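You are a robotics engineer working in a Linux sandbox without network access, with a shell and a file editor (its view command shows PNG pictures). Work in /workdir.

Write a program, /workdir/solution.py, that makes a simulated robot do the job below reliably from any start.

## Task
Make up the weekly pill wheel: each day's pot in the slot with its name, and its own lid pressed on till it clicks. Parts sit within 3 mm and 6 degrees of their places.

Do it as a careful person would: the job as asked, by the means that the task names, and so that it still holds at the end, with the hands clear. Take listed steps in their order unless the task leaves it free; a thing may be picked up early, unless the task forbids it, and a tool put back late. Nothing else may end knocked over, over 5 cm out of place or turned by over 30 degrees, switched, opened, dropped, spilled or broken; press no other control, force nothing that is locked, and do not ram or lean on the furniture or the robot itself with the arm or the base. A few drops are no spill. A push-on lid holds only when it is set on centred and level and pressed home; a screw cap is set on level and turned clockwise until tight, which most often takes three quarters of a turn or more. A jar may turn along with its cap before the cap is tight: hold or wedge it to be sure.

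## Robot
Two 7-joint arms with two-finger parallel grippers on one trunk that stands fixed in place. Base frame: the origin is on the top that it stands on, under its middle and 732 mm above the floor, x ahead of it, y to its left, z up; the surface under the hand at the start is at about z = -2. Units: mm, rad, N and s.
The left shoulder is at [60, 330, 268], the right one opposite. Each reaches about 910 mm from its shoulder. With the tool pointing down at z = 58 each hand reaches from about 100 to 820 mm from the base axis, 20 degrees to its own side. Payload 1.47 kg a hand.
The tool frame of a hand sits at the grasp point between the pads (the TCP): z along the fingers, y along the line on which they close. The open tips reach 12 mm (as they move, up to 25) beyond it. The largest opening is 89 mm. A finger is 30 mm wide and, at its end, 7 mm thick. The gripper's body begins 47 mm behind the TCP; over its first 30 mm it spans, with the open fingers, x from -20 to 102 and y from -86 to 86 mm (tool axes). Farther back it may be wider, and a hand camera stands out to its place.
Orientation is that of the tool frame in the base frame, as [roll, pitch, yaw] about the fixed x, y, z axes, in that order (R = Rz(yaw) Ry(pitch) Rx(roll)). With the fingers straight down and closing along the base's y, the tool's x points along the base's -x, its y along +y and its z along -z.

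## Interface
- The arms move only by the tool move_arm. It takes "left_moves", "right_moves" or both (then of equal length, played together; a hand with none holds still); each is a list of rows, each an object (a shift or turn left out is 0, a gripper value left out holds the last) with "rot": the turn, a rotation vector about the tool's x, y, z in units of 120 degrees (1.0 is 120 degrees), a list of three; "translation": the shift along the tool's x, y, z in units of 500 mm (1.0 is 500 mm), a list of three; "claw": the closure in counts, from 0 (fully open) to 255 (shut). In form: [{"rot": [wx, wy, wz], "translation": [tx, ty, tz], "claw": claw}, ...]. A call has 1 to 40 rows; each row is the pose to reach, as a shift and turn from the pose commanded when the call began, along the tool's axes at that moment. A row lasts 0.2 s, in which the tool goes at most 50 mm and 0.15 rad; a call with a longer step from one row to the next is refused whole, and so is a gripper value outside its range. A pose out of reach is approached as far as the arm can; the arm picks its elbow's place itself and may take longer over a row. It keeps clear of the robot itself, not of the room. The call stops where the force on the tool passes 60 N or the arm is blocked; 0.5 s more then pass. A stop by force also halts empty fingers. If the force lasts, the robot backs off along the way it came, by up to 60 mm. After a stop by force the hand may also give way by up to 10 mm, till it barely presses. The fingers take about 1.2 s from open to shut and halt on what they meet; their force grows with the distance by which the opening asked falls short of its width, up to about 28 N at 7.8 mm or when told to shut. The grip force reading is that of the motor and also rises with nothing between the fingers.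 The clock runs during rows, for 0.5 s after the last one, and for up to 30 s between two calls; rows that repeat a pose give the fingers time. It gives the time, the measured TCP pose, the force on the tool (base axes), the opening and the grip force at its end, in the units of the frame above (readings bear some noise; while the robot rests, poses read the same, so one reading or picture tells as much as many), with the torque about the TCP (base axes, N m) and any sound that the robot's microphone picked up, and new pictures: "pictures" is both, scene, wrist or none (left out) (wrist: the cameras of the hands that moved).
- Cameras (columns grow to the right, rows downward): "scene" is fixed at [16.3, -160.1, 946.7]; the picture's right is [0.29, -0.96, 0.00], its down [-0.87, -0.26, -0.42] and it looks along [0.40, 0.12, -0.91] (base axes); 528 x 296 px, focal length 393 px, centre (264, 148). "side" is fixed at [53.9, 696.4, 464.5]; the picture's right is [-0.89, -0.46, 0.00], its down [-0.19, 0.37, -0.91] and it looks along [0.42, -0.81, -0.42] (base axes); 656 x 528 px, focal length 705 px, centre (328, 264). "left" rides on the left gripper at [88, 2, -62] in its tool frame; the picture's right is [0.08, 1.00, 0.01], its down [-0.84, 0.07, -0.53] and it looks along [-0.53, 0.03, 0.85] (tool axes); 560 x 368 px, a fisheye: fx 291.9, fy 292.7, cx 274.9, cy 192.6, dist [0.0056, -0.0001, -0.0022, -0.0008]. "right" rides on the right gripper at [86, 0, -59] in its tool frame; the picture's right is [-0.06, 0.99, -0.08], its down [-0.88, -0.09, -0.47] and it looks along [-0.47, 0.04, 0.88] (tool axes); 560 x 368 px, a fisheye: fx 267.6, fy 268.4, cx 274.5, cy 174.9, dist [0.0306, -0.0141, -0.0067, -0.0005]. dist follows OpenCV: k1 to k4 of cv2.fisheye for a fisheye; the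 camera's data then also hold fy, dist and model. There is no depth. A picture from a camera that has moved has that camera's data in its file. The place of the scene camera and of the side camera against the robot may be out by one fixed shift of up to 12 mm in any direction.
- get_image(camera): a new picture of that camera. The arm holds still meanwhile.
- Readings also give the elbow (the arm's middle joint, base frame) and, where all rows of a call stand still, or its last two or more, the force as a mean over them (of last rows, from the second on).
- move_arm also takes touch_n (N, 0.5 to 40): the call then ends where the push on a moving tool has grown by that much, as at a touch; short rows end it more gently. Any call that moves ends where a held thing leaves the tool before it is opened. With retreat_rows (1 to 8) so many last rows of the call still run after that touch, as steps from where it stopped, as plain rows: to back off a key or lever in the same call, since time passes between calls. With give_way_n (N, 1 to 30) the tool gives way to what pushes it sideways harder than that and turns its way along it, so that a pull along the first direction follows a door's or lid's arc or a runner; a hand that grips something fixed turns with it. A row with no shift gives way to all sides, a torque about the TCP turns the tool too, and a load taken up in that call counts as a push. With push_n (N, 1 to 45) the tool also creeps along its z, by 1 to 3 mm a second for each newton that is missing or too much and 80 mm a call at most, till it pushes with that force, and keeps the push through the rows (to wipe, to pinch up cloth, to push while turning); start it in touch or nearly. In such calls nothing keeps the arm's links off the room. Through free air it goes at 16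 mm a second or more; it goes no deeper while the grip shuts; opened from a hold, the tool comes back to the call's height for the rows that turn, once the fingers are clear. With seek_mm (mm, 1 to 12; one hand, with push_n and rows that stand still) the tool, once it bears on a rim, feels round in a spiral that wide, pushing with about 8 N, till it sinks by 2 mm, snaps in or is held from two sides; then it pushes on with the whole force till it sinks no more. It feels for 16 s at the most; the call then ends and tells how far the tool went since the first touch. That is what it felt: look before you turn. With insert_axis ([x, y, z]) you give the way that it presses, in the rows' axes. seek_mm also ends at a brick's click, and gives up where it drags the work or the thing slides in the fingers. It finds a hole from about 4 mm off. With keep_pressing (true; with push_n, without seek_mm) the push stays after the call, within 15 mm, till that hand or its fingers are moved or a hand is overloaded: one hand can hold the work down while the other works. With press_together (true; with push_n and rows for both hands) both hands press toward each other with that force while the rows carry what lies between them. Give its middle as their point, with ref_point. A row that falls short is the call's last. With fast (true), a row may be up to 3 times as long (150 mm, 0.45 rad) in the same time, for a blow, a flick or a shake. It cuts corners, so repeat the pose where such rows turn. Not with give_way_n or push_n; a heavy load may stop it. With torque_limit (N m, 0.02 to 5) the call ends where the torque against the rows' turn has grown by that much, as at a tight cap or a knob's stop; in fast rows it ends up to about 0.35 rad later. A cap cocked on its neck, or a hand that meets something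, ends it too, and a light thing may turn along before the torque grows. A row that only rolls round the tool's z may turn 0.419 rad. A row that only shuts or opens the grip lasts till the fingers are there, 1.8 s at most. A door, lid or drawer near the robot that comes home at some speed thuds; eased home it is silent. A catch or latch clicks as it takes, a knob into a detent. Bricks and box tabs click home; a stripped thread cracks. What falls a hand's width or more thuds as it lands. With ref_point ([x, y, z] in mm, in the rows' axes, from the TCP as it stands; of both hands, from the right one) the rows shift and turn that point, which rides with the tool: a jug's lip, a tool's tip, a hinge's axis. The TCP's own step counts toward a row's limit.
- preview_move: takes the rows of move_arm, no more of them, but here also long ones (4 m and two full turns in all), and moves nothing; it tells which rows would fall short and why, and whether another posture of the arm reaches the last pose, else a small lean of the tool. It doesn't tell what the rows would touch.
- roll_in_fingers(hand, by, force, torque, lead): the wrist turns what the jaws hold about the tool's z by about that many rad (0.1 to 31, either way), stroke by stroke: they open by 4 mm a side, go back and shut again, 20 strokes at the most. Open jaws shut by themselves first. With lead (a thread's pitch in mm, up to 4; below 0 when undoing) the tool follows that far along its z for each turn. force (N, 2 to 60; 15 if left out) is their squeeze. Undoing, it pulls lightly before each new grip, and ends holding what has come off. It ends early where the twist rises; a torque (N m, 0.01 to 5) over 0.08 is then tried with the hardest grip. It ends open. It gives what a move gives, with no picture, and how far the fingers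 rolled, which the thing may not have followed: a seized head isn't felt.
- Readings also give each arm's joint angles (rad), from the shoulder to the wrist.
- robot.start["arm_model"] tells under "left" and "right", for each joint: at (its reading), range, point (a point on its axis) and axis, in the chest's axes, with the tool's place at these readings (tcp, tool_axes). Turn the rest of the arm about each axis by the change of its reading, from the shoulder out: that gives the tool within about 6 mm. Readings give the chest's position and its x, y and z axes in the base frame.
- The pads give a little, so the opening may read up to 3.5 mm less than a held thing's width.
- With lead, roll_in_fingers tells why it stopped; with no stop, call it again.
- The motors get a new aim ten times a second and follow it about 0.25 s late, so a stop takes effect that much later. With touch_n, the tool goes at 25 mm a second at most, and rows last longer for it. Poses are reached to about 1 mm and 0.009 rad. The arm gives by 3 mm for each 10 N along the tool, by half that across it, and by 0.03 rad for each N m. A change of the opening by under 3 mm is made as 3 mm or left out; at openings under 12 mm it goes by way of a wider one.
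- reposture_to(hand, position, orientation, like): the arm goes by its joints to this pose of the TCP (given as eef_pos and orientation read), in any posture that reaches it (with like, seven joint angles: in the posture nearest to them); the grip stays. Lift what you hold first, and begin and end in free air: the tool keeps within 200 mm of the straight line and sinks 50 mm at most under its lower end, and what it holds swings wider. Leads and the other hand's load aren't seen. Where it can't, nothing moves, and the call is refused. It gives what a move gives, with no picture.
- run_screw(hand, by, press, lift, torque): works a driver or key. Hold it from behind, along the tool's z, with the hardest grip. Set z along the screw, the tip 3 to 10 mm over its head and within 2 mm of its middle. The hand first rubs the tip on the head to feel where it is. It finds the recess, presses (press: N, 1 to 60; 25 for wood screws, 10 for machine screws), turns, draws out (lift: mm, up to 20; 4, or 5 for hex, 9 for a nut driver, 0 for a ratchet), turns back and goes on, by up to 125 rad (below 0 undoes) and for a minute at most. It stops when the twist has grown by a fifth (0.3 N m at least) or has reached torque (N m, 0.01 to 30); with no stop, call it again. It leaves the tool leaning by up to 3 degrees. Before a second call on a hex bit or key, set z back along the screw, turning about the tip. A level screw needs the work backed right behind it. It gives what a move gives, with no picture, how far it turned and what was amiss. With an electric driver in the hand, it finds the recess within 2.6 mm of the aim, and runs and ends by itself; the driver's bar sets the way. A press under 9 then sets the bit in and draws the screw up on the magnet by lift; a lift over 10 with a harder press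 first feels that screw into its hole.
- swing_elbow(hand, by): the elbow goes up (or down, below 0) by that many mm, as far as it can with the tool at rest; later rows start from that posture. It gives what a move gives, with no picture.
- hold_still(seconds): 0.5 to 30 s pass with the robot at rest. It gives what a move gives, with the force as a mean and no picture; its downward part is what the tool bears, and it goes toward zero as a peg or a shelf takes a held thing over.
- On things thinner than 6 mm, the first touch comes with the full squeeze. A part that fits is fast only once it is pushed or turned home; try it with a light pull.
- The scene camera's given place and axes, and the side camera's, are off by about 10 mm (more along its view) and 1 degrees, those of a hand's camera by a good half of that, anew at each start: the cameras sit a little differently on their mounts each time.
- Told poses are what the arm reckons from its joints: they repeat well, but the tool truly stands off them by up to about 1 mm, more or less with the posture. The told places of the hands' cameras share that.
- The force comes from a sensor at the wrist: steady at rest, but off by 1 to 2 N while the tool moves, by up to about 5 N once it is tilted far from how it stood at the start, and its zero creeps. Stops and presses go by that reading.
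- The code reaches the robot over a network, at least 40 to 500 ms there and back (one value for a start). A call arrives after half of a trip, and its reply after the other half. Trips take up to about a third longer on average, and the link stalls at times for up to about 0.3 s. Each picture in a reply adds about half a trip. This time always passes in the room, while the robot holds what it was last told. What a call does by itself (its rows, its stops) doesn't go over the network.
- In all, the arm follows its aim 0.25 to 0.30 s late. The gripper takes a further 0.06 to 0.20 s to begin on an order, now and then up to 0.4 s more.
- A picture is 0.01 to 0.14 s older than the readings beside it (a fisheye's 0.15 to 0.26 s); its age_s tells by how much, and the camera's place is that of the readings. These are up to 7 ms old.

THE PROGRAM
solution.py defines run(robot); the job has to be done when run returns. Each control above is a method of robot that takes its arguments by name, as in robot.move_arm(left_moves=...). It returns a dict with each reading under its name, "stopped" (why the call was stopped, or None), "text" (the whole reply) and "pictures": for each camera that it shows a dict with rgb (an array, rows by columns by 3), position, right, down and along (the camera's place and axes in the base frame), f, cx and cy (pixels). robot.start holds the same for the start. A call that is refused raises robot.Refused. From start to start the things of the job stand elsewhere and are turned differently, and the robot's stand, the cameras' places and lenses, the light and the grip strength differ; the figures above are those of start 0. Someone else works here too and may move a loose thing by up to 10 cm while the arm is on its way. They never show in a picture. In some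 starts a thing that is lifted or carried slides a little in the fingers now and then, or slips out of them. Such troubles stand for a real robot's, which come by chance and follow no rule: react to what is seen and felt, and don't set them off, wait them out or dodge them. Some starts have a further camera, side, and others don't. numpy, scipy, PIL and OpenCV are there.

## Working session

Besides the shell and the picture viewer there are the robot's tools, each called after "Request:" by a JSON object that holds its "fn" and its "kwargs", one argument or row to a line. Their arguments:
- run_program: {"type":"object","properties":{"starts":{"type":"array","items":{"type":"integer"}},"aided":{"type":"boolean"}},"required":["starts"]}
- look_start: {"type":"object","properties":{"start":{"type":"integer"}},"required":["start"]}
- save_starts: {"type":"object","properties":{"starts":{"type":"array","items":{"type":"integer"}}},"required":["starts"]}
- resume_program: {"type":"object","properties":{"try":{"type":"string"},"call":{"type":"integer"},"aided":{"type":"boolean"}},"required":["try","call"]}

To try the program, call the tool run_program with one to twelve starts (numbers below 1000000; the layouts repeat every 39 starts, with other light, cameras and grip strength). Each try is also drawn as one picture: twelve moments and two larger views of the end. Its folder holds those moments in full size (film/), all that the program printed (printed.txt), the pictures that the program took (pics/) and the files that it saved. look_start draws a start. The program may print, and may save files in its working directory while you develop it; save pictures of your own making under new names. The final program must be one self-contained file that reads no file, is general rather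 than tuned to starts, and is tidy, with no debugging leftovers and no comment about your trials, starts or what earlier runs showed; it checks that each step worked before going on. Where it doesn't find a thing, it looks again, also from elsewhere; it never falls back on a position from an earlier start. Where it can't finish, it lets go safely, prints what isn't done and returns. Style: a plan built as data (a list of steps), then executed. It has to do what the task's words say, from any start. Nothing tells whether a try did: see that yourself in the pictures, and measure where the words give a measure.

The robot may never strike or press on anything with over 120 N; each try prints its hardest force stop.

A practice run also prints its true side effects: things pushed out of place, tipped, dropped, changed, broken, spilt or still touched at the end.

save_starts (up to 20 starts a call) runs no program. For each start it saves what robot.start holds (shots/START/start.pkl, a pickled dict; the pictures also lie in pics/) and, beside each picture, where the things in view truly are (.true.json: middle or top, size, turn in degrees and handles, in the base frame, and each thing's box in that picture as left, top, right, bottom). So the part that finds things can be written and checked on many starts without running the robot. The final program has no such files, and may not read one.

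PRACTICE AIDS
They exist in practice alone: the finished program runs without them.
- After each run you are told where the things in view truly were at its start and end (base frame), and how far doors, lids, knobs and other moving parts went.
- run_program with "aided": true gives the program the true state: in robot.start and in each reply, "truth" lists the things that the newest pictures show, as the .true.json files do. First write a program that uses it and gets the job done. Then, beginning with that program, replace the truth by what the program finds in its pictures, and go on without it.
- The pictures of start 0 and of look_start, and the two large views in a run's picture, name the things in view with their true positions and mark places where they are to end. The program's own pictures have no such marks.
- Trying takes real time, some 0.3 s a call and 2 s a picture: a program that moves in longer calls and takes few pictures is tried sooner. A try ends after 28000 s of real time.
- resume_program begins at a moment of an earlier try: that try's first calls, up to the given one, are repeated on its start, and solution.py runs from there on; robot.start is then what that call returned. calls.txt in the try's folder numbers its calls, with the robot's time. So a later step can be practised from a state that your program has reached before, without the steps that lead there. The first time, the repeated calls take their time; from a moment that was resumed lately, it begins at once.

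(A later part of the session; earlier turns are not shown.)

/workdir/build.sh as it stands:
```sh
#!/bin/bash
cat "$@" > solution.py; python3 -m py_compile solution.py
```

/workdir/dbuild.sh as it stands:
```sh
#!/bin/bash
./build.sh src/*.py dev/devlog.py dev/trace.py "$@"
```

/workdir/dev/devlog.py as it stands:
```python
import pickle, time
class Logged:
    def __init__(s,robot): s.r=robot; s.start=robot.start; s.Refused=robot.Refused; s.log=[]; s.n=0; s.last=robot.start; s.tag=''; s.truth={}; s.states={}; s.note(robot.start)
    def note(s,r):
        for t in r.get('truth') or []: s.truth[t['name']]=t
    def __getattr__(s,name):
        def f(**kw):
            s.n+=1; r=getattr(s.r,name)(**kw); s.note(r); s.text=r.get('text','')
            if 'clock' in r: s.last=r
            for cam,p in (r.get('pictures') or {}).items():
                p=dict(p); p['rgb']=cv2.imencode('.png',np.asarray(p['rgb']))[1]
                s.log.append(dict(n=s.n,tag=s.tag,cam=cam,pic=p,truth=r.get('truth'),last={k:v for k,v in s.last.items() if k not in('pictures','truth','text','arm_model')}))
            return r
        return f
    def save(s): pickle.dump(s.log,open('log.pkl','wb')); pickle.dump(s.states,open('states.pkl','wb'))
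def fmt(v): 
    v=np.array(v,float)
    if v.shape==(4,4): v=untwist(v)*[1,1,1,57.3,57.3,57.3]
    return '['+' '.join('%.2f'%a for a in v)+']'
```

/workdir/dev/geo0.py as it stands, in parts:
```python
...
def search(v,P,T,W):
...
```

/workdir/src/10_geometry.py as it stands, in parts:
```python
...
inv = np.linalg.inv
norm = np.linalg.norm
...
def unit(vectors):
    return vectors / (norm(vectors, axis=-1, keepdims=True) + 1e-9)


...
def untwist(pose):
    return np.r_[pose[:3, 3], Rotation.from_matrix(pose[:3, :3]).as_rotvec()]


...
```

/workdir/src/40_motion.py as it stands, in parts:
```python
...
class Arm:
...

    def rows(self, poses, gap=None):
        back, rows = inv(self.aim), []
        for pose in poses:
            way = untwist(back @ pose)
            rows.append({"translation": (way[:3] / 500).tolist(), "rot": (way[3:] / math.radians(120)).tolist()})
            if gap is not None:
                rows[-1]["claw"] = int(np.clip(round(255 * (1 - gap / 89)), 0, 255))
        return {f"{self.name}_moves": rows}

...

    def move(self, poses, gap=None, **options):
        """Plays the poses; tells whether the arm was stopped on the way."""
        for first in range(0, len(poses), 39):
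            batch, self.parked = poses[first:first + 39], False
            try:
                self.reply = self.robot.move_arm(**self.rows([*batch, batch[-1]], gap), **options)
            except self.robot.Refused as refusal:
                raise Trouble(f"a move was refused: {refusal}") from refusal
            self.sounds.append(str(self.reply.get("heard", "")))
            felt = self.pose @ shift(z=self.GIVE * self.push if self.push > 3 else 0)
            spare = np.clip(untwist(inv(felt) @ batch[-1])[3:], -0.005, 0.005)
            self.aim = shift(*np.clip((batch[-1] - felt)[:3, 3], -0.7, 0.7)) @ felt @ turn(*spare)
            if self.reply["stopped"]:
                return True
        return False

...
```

```bash
cd /workdir && ls runs | tail -20; sed -n 1,400p runs/010_start79/trace.txt | cut -c1-200 | sed -n 55,330p
```

```text
005_start17
006_start17
007_start40
007_start55
008_start45
008_start48
008_start51
008_start57
008_start59
008_start63
008_start64
008_start71
008_start73
008_start74
008_start75
008_start76
009_start51
010_start78
010_start79
010_start94
103 137  move l 8 {'touch_n': 6} [-0.08 0.05 0.04] F [0.20 0.10 -0.10] gap 2.9   
104 137  fit the Monday pot [0.08 -0.06 -0.10 -0.03 -0.04 -0.00] 0.77 122
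104 137  fit the Monday pot [0.07 -0.09 -0.14 -0.02 -0.07 -0.02] 0.77 122
104 137  wheel 0.3 [310.51 55.21 14.11 0.00 0.00 160.84]
105 141  move l 11 {'touch_n': 4} [-0.56 -0.34 -1.59] F [-0.40 0.20 0.40] gap 2.9  row 12 (left hand): the force on the tool changed by as much as was asked; the commanded  
105 141  left 0.1
106 143  move l 1  [-0.59 -0.43 -0.70] F [-0.20 0.20 0.20] gap 6.1   
108 145  wheel 0.3 [310.62 54.98 13.83 0.00 0.00 160.84]
108 145  fit the Monday pot [0.54 -0.67 -0.77 -1.40 -1.35 0.16] 0.70 178
108 145 ===== seat the Tuesday pot real 232
109 145  grasp left ('wall', 0, 0, 0) True [236.02 223.98 26.97] tilt 1
111 148  fit the Tuesday pot [-0.06 0.61 1.47 -0.02 0.73 -0.38] 0.85 178
113 150  fit the Tuesday pot [-0.19 0.61 -0.26 -0.02 -0.24 0.30] 0.81 138
113 150  fit the Tuesday pot [0.04 -0.51 -0.52 -0.31 0.09 -0.31] 0.78 316
114 154  move l 10 {'touch_n': 4} [-0.27 0.03 -0.79] F [-0.10 0.30 0.00] gap 6.1   
115 156  move l 1  [-0.17 0.04 -0.60] F [-0.10 0.30 0.00] gap 2.9   
119 161  fit the Tuesday pot [0.09 0.09 -0.01 0.30 0.01 -0.10] 0.79 122
119 161  fit the Tuesday pot [0.06 -0.04 -0.15 0.39 0.23 -0.35] 0.80 122
119 161  wheel 0.5 [310.29 55.37 13.95 0.00 0.00 160.89]
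120 164  move l 8 {'touch_n': 6} [-0.29 0.27 -0.38] F [-0.20 0.00 0.00] gap 2.9   
121 164  fit the Tuesday pot [-0.17 0.12 0.22 0.26 0.00 -0.06] 0.62 122
121 164  fit the Tuesday pot [-0.14 0.48 0.53 0.60 -0.01 0.11] 0.62 122
121 164  wheel 0.2 [310.38 55.21 13.98 0.00 0.00 160.84]
122 167  move l 11 {'touch_n': 4} [-0.25 0.07 -9.21] F [-0.30 -0.20 -0.10] gap 2.9  row 8 (left hand): the force on the tool changed by as much as was asked; the commanded p 
123 169  move l 6 {'touch_n': 7} [-0.46 -0.35 -2.11] F [-1.00 0.50 2.90] gap 2.9   
123 169  left 0.6
124 171  move l 1  [-0.19 -0.15 0.70] F [-0.30 0.20 0.20] gap 5.1   
126 173  wheel 0.0 [310.41 55.17 13.84 0.00 0.00 160.84]
126 173  fit the Tuesday pot [0.50 0.17 0.39 -0.29 -0.23 0.11] 0.75 149
126 173 ===== seat the Wednesday pot real 269
127 173  grasp left ('wall', 1, 0, 0) True [479.52 354.03 24.19] tilt 11
129 177  fit the Wednesday pot [-0.52 -0.25 0.71 -0.53 -0.94 -0.37] 0.79 178
131 180  fit the Wednesday pot [-0.05 -0.06 -0.02 -0.09 -0.12 0.00] 0.79 126
131 180  fit the Wednesday pot [0.01 0.02 0.04 -0.03 -0.07 -0.04] 0.80 303
132 183  move l 9 {'touch_n': 4} [0.01 -0.10 0.34] F [0.20 0.00 -0.10] gap 5.1   
133 184  move l 1  [-0.02 -0.03 0.23] F [0.10 0.30 0.20] gap 2.9   
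137 191  fit the Wednesday pot [0.09 0.03 0.04 0.09 -0.03 -0.02] 0.71 106
137 191  fit the Wednesday pot [0.12 -0.02 0.10 0.13 -0.15 -0.16] 0.71 106
137 191  wheel 0.5 [310.83 55.42 14.38 0.00 0.00 160.78]
138 194  move l 7 {'touch_n': 6} [-0.20 -0.46 0.56] F [0.00 -0.30 -0.20] gap 2.9   
139 194  fit the Wednesday pot [-0.29 -0.21 -0.02 0.01 0.03 -0.03] 0.68 106
139 194  fit the Wednesday pot [-0.27 -0.23 0.00 0.02 0.05 -0.09] 0.68 106
139 194  wheel 0.3 [310.91 55.18 14.38 0.00 0.00 160.79]
140 198  move l 11 {'touch_n': 4} [0.34 -0.07 -1.83] F [0.00 -0.40 1.50] gap 2.9  row 12 (left hand): the force on the tool changed by as much as was asked; the commanded  
140 198  left 0.3
141 200  move l 1  [0.29 -0.15 -0.70] F [0.30 -0.40 0.00] gap 6.5   
143 202  wheel 0.2 [310.76 55.29 14.50 0.00 0.00 160.79]
143 202  fit the Wednesday pot [0.39 -0.18 -0.77 1.48 0.83 0.08] 0.72 178
143 202 ===== seat the Thursday pot real 307
144 202  grasp left ('wall', 0, 0, 0) True [415.88 184.21 27.84] tilt 1
146 204  fit the Thursday pot [-0.76 0.66 -0.05 -0.87 -0.25 -0.10] 0.75 178
148 207  fit the Thursday pot [0.14 0.02 -0.03 -0.08 -0.10 -0.17] 0.74 138
148 207  fit the Thursday pot [-0.07 -0.02 -0.02 0.01 -0.03 0.02] 0.74 316
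149 210  move l 10 {'touch_n': 4} [0.86 0.30 -0.35] F [0.00 -0.10 0.20] gap 6.5   
150 212  move l 1  [0.87 0.16 -0.35] F [0.00 0.00 0.30] gap 2.9   
154 219  fit the Thursday pot [0.25 -0.21 0.35 -0.13 0.09 -0.05] 0.78 120
154 219  fit the Thursday pot [0.25 -0.22 0.35 -0.26 0.32 -0.24] 0.78 120
154 219  wheel 0.4 [310.46 55.55 14.30 0.00 0.00 160.72]
155 222  move l 8 {'touch_n': 6} [-0.24 -0.00 -0.82] F [-0.20 0.00 0.30] gap 2.9   
156 222  fit the Thursday pot [-0.16 0.30 -0.10 0.13 0.04 0.02] 0.58 121
156 222  fit the Thursday pot [-0.11 0.45 -0.00 0.35 0.28 0.16] 0.59 121
156 222  wheel 0.2 [310.36 55.43 14.45 0.00 0.00 160.73]
157 226  move l 11 {'touch_n': 4} [-0.20 0.33 -1.38] F [-0.10 0.00 0.60] gap 2.9  row 12 (left hand): the force on the tool changed by as much as was asked; the commanded  
157 226  left -0.1
158 228  move l 1  [-0.33 0.52 -0.70] F [-0.20 -0.10 0.20] gap 6.1   
160 230  wheel 0.4 [310.12 55.82 14.47 0.00 0.00 160.76]
160 230  fit the Thursday pot [0.46 -0.06 -0.94 -0.87 0.60 0.04] 0.72 148
160 230 ===== seat the Friday pot real 344
161 230  grasp left ('body', 1, 0, -0.15) False [216.90 347.06 28.06] tilt 0
163 234  fit the Friday pot [0.16 -0.45 -0.08 0.42 -0.28 -0.41] 0.83 178
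165 237  fit the Friday pot [0.19 -0.15 -0.15 -0.12 -0.02 0.05] 0.81 178
165 237  fit the Friday pot [-0.12 0.38 -0.29 0.07 0.11 0.08] 0.81 356
166 240  move l 11 {'touch_n': 4} [0.66 0.20 0.14] F [-0.10 0.00 0.10] gap 47.1   
167 242  move l 1  [0.84 0.01 -0.10] F [-0.10 0.10 0.60] gap 32.9   
168 244  set aside
169 244  fit the Friday pot [-0.07 0.44 -0.41 -0.02 -0.01 -0.11] 0.75 135
169 244  fit the Friday pot [-0.07 0.79 -0.64 0.08 0.04 -0.14] 0.76 135
172 253  move l 20 {'touch_n': 3} [-1.14 -0.10 -9.78] F [-0.20 0.50 0.50] gap 32.9  row 17 (left hand): the force on the tool changed by as much as was asked; the commanded  
173 255  move l 1  [0.31 -0.21 -0.75] F [0.20 0.30 0.10] gap 47.1   
175 257  grasp left ('wall', 0, 0, 0) True [420.25 246.02 27.31] tilt 0
177 264  fit the Friday pot [-0.24 -0.27 0.14 -0.10 0.22 -0.23] 0.81 178
179 266  fit the Friday pot [0.25 -0.24 0.01 -0.07 -0.03 -0.09] 0.79 138
179 266  fit the Friday pot [-0.11 0.19 0.13 0.12 -0.08 0.02] 0.78 316
180 269  move l 9 {'touch_n': 4} [0.17 0.47 -0.11] F [0.20 -0.10 -0.10] gap 6.5   
181 271  move l 1  [0.17 0.37 -0.11] F [0.50 0.10 0.00] gap 2.9   
185 276  fit the Friday pot [0.72 0.41 0.06 -0.17 -0.03 -0.24] 0.79 122
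185 276  fit the Friday pot [0.66 0.32 -0.06 -0.32 0.17 -0.75] 0.80 122
185 276  wheel 1.1 [311.20 55.62 14.13 0.00 0.00 160.82]
186 280  move l 8 {'touch_n': 6} [-0.11 -0.08 -0.47] F [0.50 0.10 0.00] gap 2.9   
187 280  fit the Friday pot [-0.07 0.04 0.35 0.04 0.04 -0.09] 0.65 122
187 280  fit the Friday pot [-0.06 0.24 0.53 0.11 0.10 -0.18] 0.64 122
187 280  wheel 0.1 [311.08 55.64 14.50 0.00 0.00 160.76]
188 283  move l 11 {'touch_n': 4} [0.10 0.46 -1.87] F [0.50 0.70 3.00] gap 2.9   
188 283  left 0.4
189 285  move l 1  [0.23 0.45 0.80] F [0.50 0.00 0.00] gap 6.1   
191 287  wheel 0.3 [311.02 55.90 14.42 0.00 0.00 160.78]
191 287  fit the Friday pot [0.40 -0.25 -0.41 -0.57 0.14 0.12] 0.74 150
191 287 ===== seat the Saturday pot real 419
192 287  grasp left ('wall', 0, 0, 0) True [395.91 -119.73 27.97] tilt 0
194 294  fit the Saturday pot [-0.29 -0.31 -0.10 -0.55 0.26 -0.03] 0.75 178
196 296  fit the Saturday pot [-0.06 0.01 0.05 -0.19 -0.05 -0.30] 0.73 136
196 296  fit the Saturday pot [0.04 0.08 0.09 -0.04 -0.01 0.17] 0.74 314
197 300  move l 9 {'touch_n': 4} [-0.12 -0.10 -0.18] F [0.40 0.10 0.20] gap 6.1   
198 302  move l 1  [-0.12 -0.10 -0.18] F [0.40 0.20 0.30] gap 2.9   
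202 308  fit the Saturday pot [0.14 -0.37 0.17 -0.01 -0.04 -0.12] 0.72 121
202 308  fit the Saturday pot [0.09 -0.52 0.02 -0.05 0.05 -0.44] 0.73 121
202 308  wheel 0.8 [311.30 55.23 14.12 0.00 0.00 160.83]
203 312  move l 8 {'touch_n': 6} [0.22 0.53 0.08] F [0.40 0.30 0.00] gap 2.9   
204 312  fit the Saturday pot [-0.03 0.02 -0.18 0.22 -0.00 0.03] 0.58 121
204 312  fit the Saturday pot [-0.02 0.00 -0.21 0.41 0.05 0.11] 0.58 121
204 312  wheel 0.3 [311.07 55.46 13.94 0.00 0.00 160.83]
205 315  move l 11 {'touch_n': 4} [-0.35 0.69 -1.75] F [0.30 0.90 0.50] gap 2.9  row 12 (left hand): the force on the tool changed by as much as was asked; the commanded  
205 315  left 0.3
206 317  move l 1  [-0.34 0.79 -0.70] F [0.40 0.50 0.10] gap 6.1   
208 319  wheel 0.2 [310.89 55.37 14.06 0.00 0.00 160.86]
208 319  fit the Saturday pot [0.02 0.04 0.24 -0.33 0.63 0.74] 0.78 139
208 319 ===== seat the Sunday pot real 462
209 319  grasp left ('wall', 0, 0, 0) True [299.48 309.62 27.81] tilt 1
211 324  fit the Sunday pot [-0.13 0.12 -0.06 0.57 0.29 -0.64] 0.71 178
213 326  fit the Sunday pot [0.16 0.03 -0.07 -0.04 -0.03 -0.03] 0.67 136
213 326  fit the Sunday pot [-0.09 -0.14 -0.17 0.01 0.07 -0.14] 0.69 313
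214 330  move l 10 {'touch_n': 4} [0.27 1.11 -0.17] F [0.40 0.00 0.20] gap 6.1   
215 331  move l 1  [0.37 0.60 -0.17] F [0.60 0.00 0.20] gap 2.9   
219 337  fit the Sunday pot [1.20 -0.23 0.01 0.04 -0.02 -0.11] 0.51 121
219 337  fit the Sunday pot [1.25 -0.15 0.03 -0.09 0.19 -0.63] 0.53 121
219 337  wheel 0.3 [311.13 55.15 13.87 0.00 0.00 160.85]
220 340  move l 8 {'touch_n': 6} [-0.09 0.18 -0.31] F [0.50 0.10 -0.10] gap 2.9   
221 340  fit the Sunday pot [-0.24 -0.00 0.37 -0.06 0.04 -0.05] 0.44 121
221 340  fit the Sunday pot [-0.21 0.55 0.85 0.10 0.18 -0.09] 0.45 122
221 340  wheel 0.0 [311.12 55.14 14.01 0.00 0.00 160.88]
222 344  move l 11 {'touch_n': 4} [0.36 0.47 -2.08] F [0.70 0.40 0.80] gap 2.9  row 12 (left hand): the force on the tool changed by as much as was asked; the commanded  
222 344  left 0.6
223 345  move l 1  [0.26 0.64 -0.60] F [0.20 0.40 0.40] gap 5.5   
225 348  wheel 0.1 [311.11 54.97 13.78 0.00 0.00 160.83]
225 348  fit the Sunday pot [-0.48 0.57 -0.10 -0.84 0.88 -0.56] 0.74 136
225 348 ===== click the Monday lid on real 503
226 348  grasp left ('sides', 1, 0, 0) True [248.25 -124.18 2.77] tilt 2
228 352  fit the Monday lid [-1.71 -0.03 0.18 -0.43 0.07 0.21] 0.79 128
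230 354  fit the Monday lid [0.19 0.09 -0.03 -0.04 0.13 0.59] 0.69 101
230 354  fit the Monday lid [-0.20 -0.08 0.13 0.07 0.30 -0.37] 0.75 230
231 358  move l 8 {'touch_n': 4} [0.42 -0.32 -0.37] F [0.40 0.10 -0.10] gap 17.7   
232 359  move l 1  [0.33 -0.21 -0.57] F [0.30 0.10 0.10] gap 11.6   
236 364  fit the Monday lid [-0.36 0.00 -0.22 0.01 0.10 -0.00] 0.72 34
236 364  fit the Monday lid [-0.45 0.00 -0.28 -0.08 0.74 0.24] 0.73 32
236 364  wheel 0.3 [310.84 54.97 14.22 0.00 0.00 160.86]
236 364  fit the Monday pot [0.39 -0.41 0.04 0.00 -0.00 0.05] 0.61 138
237 367  move l 6 {'touch_n': 6} [-0.69 0.25 -0.03] F [0.30 0.20 0.00] gap 11.6   
238 367  fit the Monday lid [0.13 -0.09 0.10 -0.00 0.02 -0.01] 0.68 34
238 367  fit the Monday lid [-0.16 -0.09 0.36 -0.13 0.52 0.05] 0.69 34
238 367  wheel 0.2 [310.69 55.01 14.29 0.00 0.00 160.82]
238 367  fit the Monday pot [0.33 -0.45 0.05 0.00 0.01 0.07] 0.54 94
239 370  move l 9 {'touch_n': 4} [0.12 0.24 -3.80] F [0.30 0.40 1.20] gap 11.6  row 9 (left hand): the force on the tool changed by as much as was asked; the commanded p 
239 370  left 2.3
240 372  move l 5 {'push_n': 12} [1.39 1.19 0.30] F [-0.50 1.70 11.80] gap 11.6   
241 374  move l 5 {'push_n': 24} [2.03 0.69 -0.44] F [-2.00 6.90 23.30] gap 11.6 snap  
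243 378  move l 1  [-0.57 -0.13 -1.02] F [0.00 0.40 0.20] gap 17.7   
244 380  move l 4  [-1.65 -0.70 1.32] F [0.30 0.30 0.40] gap 17.7   
245 380  wheel 0.2 [310.85 54.89 14.10 0.00 0.00 160.86]
245 380  fit the Monday lid [0.55 0.87 -0.24 -0.30 0.94 0.66] 0.65 128
245 380 ===== click the Tuesday lid on real 552
246 380  grasp left ('sides', 1, 0, 0) True [332.44 -100.46 2.39] tilt 0
248 383  fit the Tuesday lid [-0.21 -0.90 0.36 -0.22 -0.02 -0.58] 0.64 128
250 385  fit the Tuesday lid [-0.29 -0.05 -0.00 0.02 -0.03 0.04] 0.62 100
250 385  fit the Tuesday lid [0.16 0.04 -0.08 -0.04 -0.17 -0.10] 0.62 228
251 389  move l 9 {'touch_n': 4} [-0.87 -0.15 0.46] F [0.40 0.50 0.10] gap 17.7   
252 390  move l 1  [-1.00 -0.18 0.66] F [0.30 0.50 0.10] gap 11.6   
256 395  fit the Tuesday lid [-0.34 -0.21 -0.18 0.02 0.14 -0.03] 0.70 34
256 395  fit the Tuesday lid [-0.77 -0.15 0.05 -0.07 1.12 0.13] 0.71 34
256 395  wheel 0.1 [310.83 54.80 13.76 0.00 0.00 160.88]
256 395  fit the Tuesday pot [0.44 -0.40 0.06 0.01 0.00 0.07] 0.62 138
257 398  move l 6 {'touch_n': 6} [-0.78 -0.39 0.95] F [0.10 0.20 0.10] gap 11.6   
258 398  fit the Tuesday lid [0.27 0.19 0.15 0.02 0.06 0.01] 0.68 33
258 398  fit the Tuesday lid [-0.11 0.27 0.45 0.11 0.76 0.22] 0.71 31
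258 398  wheel 0.4 [310.56 55.05 14.13 0.00 0.00 160.85]
258 398  fit the Tuesday pot [0.43 -0.38 0.04 0.00 0.01 -0.01] 0.39 106
259 401  move l 8 {'touch_n': 4} [0.30 -0.11 -3.39] F [0.00 0.10 1.70] gap 11.6  row 9 (left hand): the force on the tool changed by as much as was asked; the commanded p 
259 401  left 1.9
260 403  move l 5 {'push_n': 12} [1.44 -0.35 0.80] F [-3.00 1.70 11.70] gap 11.6 snap  
261 404  move l 1  [0.09 0.03 -0.10] F [-1.70 1.50 6.80] gap 11.6   
262 406  move l 1  [-0.16 0.16 -1.44] F [0.20 0.30 0.50] gap 17.7   
264 408  wheel 0.3 [310.59 54.81 13.81 0.00 0.00 160.88]
264 408  fit the Tuesday lid [0.01 -0.45 0.06 0.22 -1.11 0.21] 0.54 128
264 408 ===== click the Wednesday lid on real 595
265 408  noreach l left hand would fall short: row 12, 13, 14, 15, 16, 17 (row 12: the arm would meet the other arm; short by 44.0 mm and 0.0 rad; another posture of the arm reaches the las
266 408  grasp left ('ends', 0, 0, -0.3) False [149.59 -91.14 -3.81] tilt 20
268 413  fit the Wednesday lid [-2.24 3.00 -0.52 -0.80 0.06 9.84] 0.44 112
270 415  fit the Wednesday lid [1.90 -0.15 0.09 -0.01 -0.02 0.40] 0.31 103
277 425  found Welid [155 -88   2  26] 0.64 | Thlid [ 343 -281    3    1] 0.66 | Frlid [ 269 -259   -3    1] 0.63 | Salid [350 183   2   2] 0.58 | Sulid [ 156 -250    3    1] 0.49
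277 425 PRINT click the Wednesday lid on: the Wednesday lid was not where it had been seen
278 425  noreach l left hand would fall short: row 12, 13, 14, 15, 16, 17 (row 12: the arm would meet the other arm; short by 15.0 mm and 0.0 rad; no clear posture reaches the last pose fro
279 425  grasp left ('ends', 0, 0, -0.45) False [154.75 -88.25 2.19] tilt 26
281 434  fit the Wednesday lid [-0.64 0.37 -0.58 0.46 -1.58 0.06] 0.66 112
283 437  fit the Wednesday lid [0.42 -0.20 0.09 -0.06 -0.21 -0.02] 0.58 110
283 437  fit the Wednesday lid [-0.26 0.47 0.25 0.27 -0.74 0.10] 0.61 224
284 440  move l 8 {'touch_n': 4} [-0.05 0.50 0.22] F [0.30 0.30 0.10] gap 22.8   
285 441  move l 1  [-0.02 0.43 0.10] F [0.30 0.40 0.40] gap 16.3   
286 443  set aside
287 443  fit the Wednesday lid [0.25 0.13 -0.01 0.17 -0.06 -0.05] 0.46 66
287 443  fit the Wednesday lid [0.96 4.74 -1.28 1.52 -0.73 0.18] 0.50 75
288 443  noreach l left hand would fall short: row 24, 25, 26, 27, 28, 29, 30, 31 (row 24: the arm would meet the robot's body; short by 1.0 mm and 0.681 rad; another posture of the arm rea
289 443  noreach l left hand would fall short: row 25, 26 (row 25: the arm would meet the robot's body; short by 1.0 mm and 1.117 rad; another posture of the arm reaches the last pose)
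292 454  move l 20 {'touch_n': 3} [-2.02 0.46 -4.66] F [0.60 0.30 0.50] gap 16.3  row 19 (left hand): the force on the tool changed by as much as was asked; the commanded  
293 456  move l 1  [-0.08 0.45 -0.63] F [0.50 0.10 0.00] gap 23.6   
295 458  grasp left ('sides', 1, 0, 0) True [131.45 6.60 -2.63] tilt 0
297 462  fit the Wednesday lid [0.10 -1.24 -0.59 0.33 -0.70 -0.05] 0.61 128
299 465  fit the Wednesday lid [-0.01 -0.11 0.01 0.02 -0.03 -0.06] 0.52 101
299 465  fit the Wednesday lid [0.06 0.05 -0.08 0.06 -0.10 0.05] 0.57 229
300 468  move l 9 {'touch_n': 4} [0.56 -0.36 -0.14] F [0.50 0.30 0.20] gap 18.4   
301 470  move l 1  [0.75 0.61 -0.24] F [0.50 0.30 0.10] gap 11.6   
305 477  fit the Wednesday lid [-0.20 0.47 -0.13 0.02 -0.03 0.05] 0.63 32
305 477  fit the Wednesday lid [-0.33 0.53 -0.09 0.18 -0.26 0.37] 0.64 32
305 477  wheel 0.5 [310.29 55.14 13.82 0.00 0.00 160.88]
305 477  fit the Wednesday pot [0.32 -0.60 0.05 -0.00 -0.00 0.08] 0.62 137
306 480  move l 6 {'touch_n': 6} [0.22 0.09 0.06] F [0.70 0.10 0.20] gap 11.6   
307 480  fit the Wednesday lid [-0.13 -0.04 -0.02 -0.00 -0.01 -0.00] 0.53 32
307 480  fit the Wednesday lid [-0.82 -0.05 0.64 -0.02 -0.17 0.00] 0.54 32
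307 480  wheel 0.1 [310.35 55.12 13.92 0.00 0.00 160.88]
307 480  fit the Wednesday pot [0.30 -0.66 0.03 -0.00 0.00 -0.06] 0.48 90
308 483  move l 9 {'touch_n': 4} [-0.06 -0.30 -3.07] F [0.70 0.30 1.60] gap 11.6  row 10 (left hand): the force on the tool changed by as much as was asked; the commanded  
308 483  left 1.6
309 485  move l 5 {'push_n': 12} [0.38 -0.57 1.10] F [-1.50 2.60 12.00] gap 11.6 snap  
310 486  move l 1  [0.05 0.09 -0.20] F [0.20 1.30 3.90] gap 11.6   
311 488  move l 1  [0.05 0.08 0.23] F [0.70 0.10 1.20] gap 17.7   
313 490  wheel 0.3 [310.57 55.18 13.96 0.00 0.00 160.84]
313 490  fit the Wednesday lid [0.20 0.46 0.39 0.25 -0.16 0.82] 0.41 128
313 490 ===== click the Thursday lid on real 702
314 490  grasp left ('sides', 0, 0, 0) True [342.63 -280.84 3.27] tilt 1
316 494  fit the Thursday lid [1.11 1.09 -0.12 -0.01 0.41 -0.60] 0.63 121
318 497  fit the Thursday lid [0.23 -0.11 -0.05 0.05 0.04 0.32] 0.66 117
318 497  fit the Thursday lid [-0.26 0.03 -0.30 0.03 0.27 -0.07] 0.64 238
319 500  move l 9 {'touch_n': 4} [0.07 -0.62 -0.13] F [0.30 0.20 0.40] gap 17.7   
320 502  move l 1  [0.07 -0.62 -0.43] F [0.40 -0.10 0.40] gap 11.6   
324 509  fit the Thursday lid [-0.53 0.23 0.27 -0.00 -0.11 -0.01] 0.59 78
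324 509  fit the Thursday lid [0.46 0.20 1.07 0.03 -2.07 -0.12] 0.63 78
324 509  wheel 0.2 [310.70 54.92 14.54 0.00 0.00 160.76]
324 509  fit the Thursday pot [0.54 0.42 0.06 -0.00 -0.01 0.31] 0.58 155
325 512  move l 6 {'touch_n': 6} [-0.93 -0.25 -0.61] F [0.50 0.60 0.00] gap 11.6   
326 512  fit the Thursday lid [0.20 0.04 0.12 -0.02 -0.08 -0.01] 0.62 78
326 512  fit the Thursday lid [4.75 0.49 3.78 -0.07 0.70 0.08] 0.54 81
326 512  wheel 0.3 [310.87 55.20 14.58 0.00 0.00 160.78]
326 512  fit the Thursday pot [0.51 0.29 0.02 -0.01 0.01 0.28] 0.51 118
327 515  move l 9 {'touch_n': 4} [-0.53 -0.41 -3.56] F [0.60 0.40 1.50] gap 11.6  row 10 (left hand): the force on the tool changed by as much as was asked; the commanded  
327 515  left 2.1
328 517  move l 5 {'push_n': 12} [1.33 1.84 -0.11] F [-1.80 1.40 12.40] gap 11.6   
329 519  move l 5 {'push_n': 24} [0.43 0.66 -0.72] F [-5.80 5.50 23.10] gap 11.6 snap  
331 522  move l 1  [-1.08 -0.95 0.13] F [-0.30 1.30 4.10] gap 17.7   
333 524  wheel 0.3 [310.92 54.95 14.73 0.00 0.00 160.78]
333 524  fit the Thursday lid [0.40 -0.69 0.55 -0.75 -0.72 0.62] 0.54 121
333 524 ===== click the Friday lid on real 755
334 524  grasp left ('sides', 0, 0, 0) True [268.92 -258.99 -3.42] tilt 1
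336 531  fit the Friday lid [1.78 -6.57 1.88 -0.33 0.49 0.89] 0.61 121
338 533  fit the Friday lid [0.56 -1.16 0.06 -0.04 0.12 0.55] 0.47 117
338 533  fit the Friday lid [0.32 0.69 1.19 -0.00 0.76 0.81] 0.59 238
339 536  move l 8 {'touch_n': 4} [-0.01 0.28 -1.81] F [0.50 0.10 0.80] gap 17.7  row 9 (left hand): the force on the tool changed by as much as was asked; the commanded p 
340 538  move l 1  [0.10 0.30 -0.70] F [0.20 0.30 0.40] gap 11.6   
344 545  fit the Friday lid [-0.29 -0.75 0.18 -0.12 -0.03 -0.15] 0.48 79
344 545  fit the Friday lid [2.27 -0.43 3.12 -0.31 5.84 -0.38] 0.45 79
344 545  wheel 0.3 [311.21 54.88 14.54 0.00 0.00 160.81]
344 545  fit the Friday pot [0.52 -0.04 0.04 -0.00 -0.01 0.10] 0.51 153
345 548  move l 6 {'touch_n': 6} [0.35 -0.68 -0.15] F [0.30 0.00 0.10] gap 11.6   
346 548  fit the Friday lid [-0.33 0.65 0.25 0.04 -0.03 0.06] 0.43 78
346 548  fit the Friday lid [2.70 0.24 4.44 -0.11 -0.19 0.03] 0.55 79
346 548  wheel 0.5 [310.75 54.90 14.51 0.00 0.00 160.79]
346 548  fit the Friday pot [0.57 -0.03 0.00 -0.00 0.01 0.16] 0.45 115
347 552  move l 12 {'touch_n': 4} [0.98 -0.17 -4.88] F [0.30 0.40 1.40] gap 11.6  row 12 (left hand): the force on the tool changed by as much as was asked; the commanded  
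347 552  left 3.4
348 554  move l 5 {'push_n': 12} [1.62 -0.35 1.09] F [-1.60 3.00 12.50] gap 11.6 snap  
349 555  move l 1  [-0.07 -0.07 -0.20] F [-0.50 1.30 4.40] gap 11.6   
350 557  move l 1  [-0.22 -0.07 -0.71] F [0.10 0.40 0.60] gap 17.7   
352 559  wheel 0.4 [311.02 55.19 14.30 0.00 0.00 160.81]
352 559  fit the Friday lid [0.38 0.39 0.06 -0.28 -0.30 -0.10] 0.43 121
352 559 ===== click the Saturday lid on real 808
353 559  grasp left ('sides', 0, 0, 0) True [350.38 183.10 1.99] tilt 2
355 562  fit the Saturday lid [0.62 0.11 0.64 0.55 0.44 0.70] 0.70 121
357 564  fit the Saturday lid [-0.18 0.06 0.04 0.03 0.01 -0.05] 0.68 117
357 564  fit the Saturday lid [0.26 0.01 0.29 0.15 -0.10 -0.06] 0.69 238
```

View /workdir/start0/pics/000_side.png

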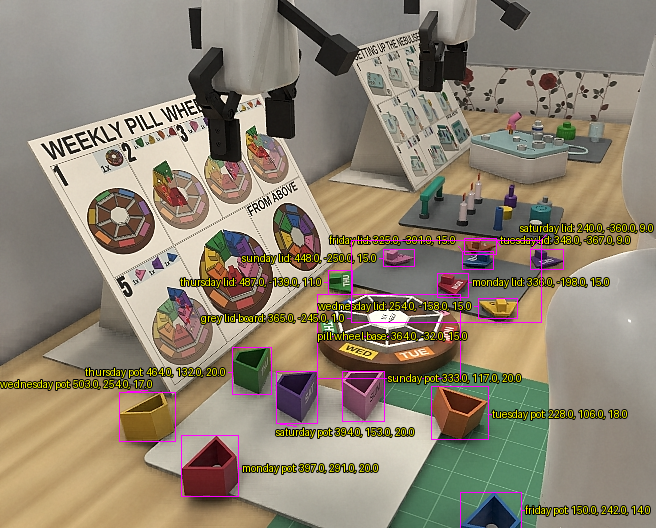

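```bash
cd /workdir && python3 - <<'E'
import re
p='src/40_motion.py'; s=open(p).read()
old=s[s.index("    def rows(self, poses, gap=None):"):s.index("    def move(self, poses")]
new='''    def rows(self, ways, gap=None):
        claw = {} if gap is None else {"claw": int(np.clip(round(255 * (1 - gap / 89)), 0, 255))}
        return {f"{self.name}_moves": [{"translation": (way[:3] / 500).tolist(),
                                        "rot": (way[3:] / math.radians(120)).tolist(), **claw} for way in ways]}

    def reaches(self, *legs):
        """Whether the arm can follow these lists of poses, one after the other."""
        stride, ways = math.ceil(sum(map(len, legs)) / (40 - len(legs))), [np.zeros(6)]
        for pose in (pose for leg in legs for pose in leg[::-stride][::-1]):
            way = untwist(inv(self.aim) @ pose)
            laps = (way + np.r_[0, 0, 0, 2 * math.pi * lap * unit(way[3:])] for lap in (0, -1, 1))
            ways.append(min(laps, key=lambda way: norm(way - ways[-1])))
        try:
            return "every row is in reach" in self.robot.preview_move(**self.rows(ways[1:]))["text"]
        except self.robot.Refused:
            return False

'''
s=s.replace(old,new)
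s=s.replace('''                self.reply = self.robot.move_arm(**self.rows([*batch, batch[-1]], gap), **options)
''','''                ways = [untwist(inv(self.aim) @ pose) for pose in (*batch, batch[-1])]
                self.reply = self.robot.move_arm(**self.rows(ways, gap), **options)
''')
open(p,'w').write(s)
E
cat > dev/sum.py <<'E'
import sys,glob,re
pat=sys.argv[1]; W=int(sys.argv[2]) if len(sys.argv)>2 else 150
for d in sorted(glob.glob('/workdir/runs/'+pat+'*')):
    try: L=open(d+'/trace.txt').read().splitlines()
    except Exception: print(d,'no trace'); continue
    n=int(d.split('start')[1]); 
    sup=[float(l.split()[-2]) for l in L if ' fit the' in l]
    print('##',d.split('/')[-1],'layout',n%39,'calls',L[-1].split()[:2],'noreach',sum('noreach' in l for l in L),'aside',sum('set aside' in l for l in L),'lowelbow',sum('LOW ELBOW' in l for l in L),'push',[re.search(r"push_n': (\d+)",l).group(1) for l in L if 'snap' in l and 'push_n' in l],[l for l in L if '=====' in l][-1].split()[-1])
    for l in L:
        if 'PRINT' in l or 'thud' in l: print('   ',l[:W])
E
./dbuild.sh
```

```text
(no output)
```

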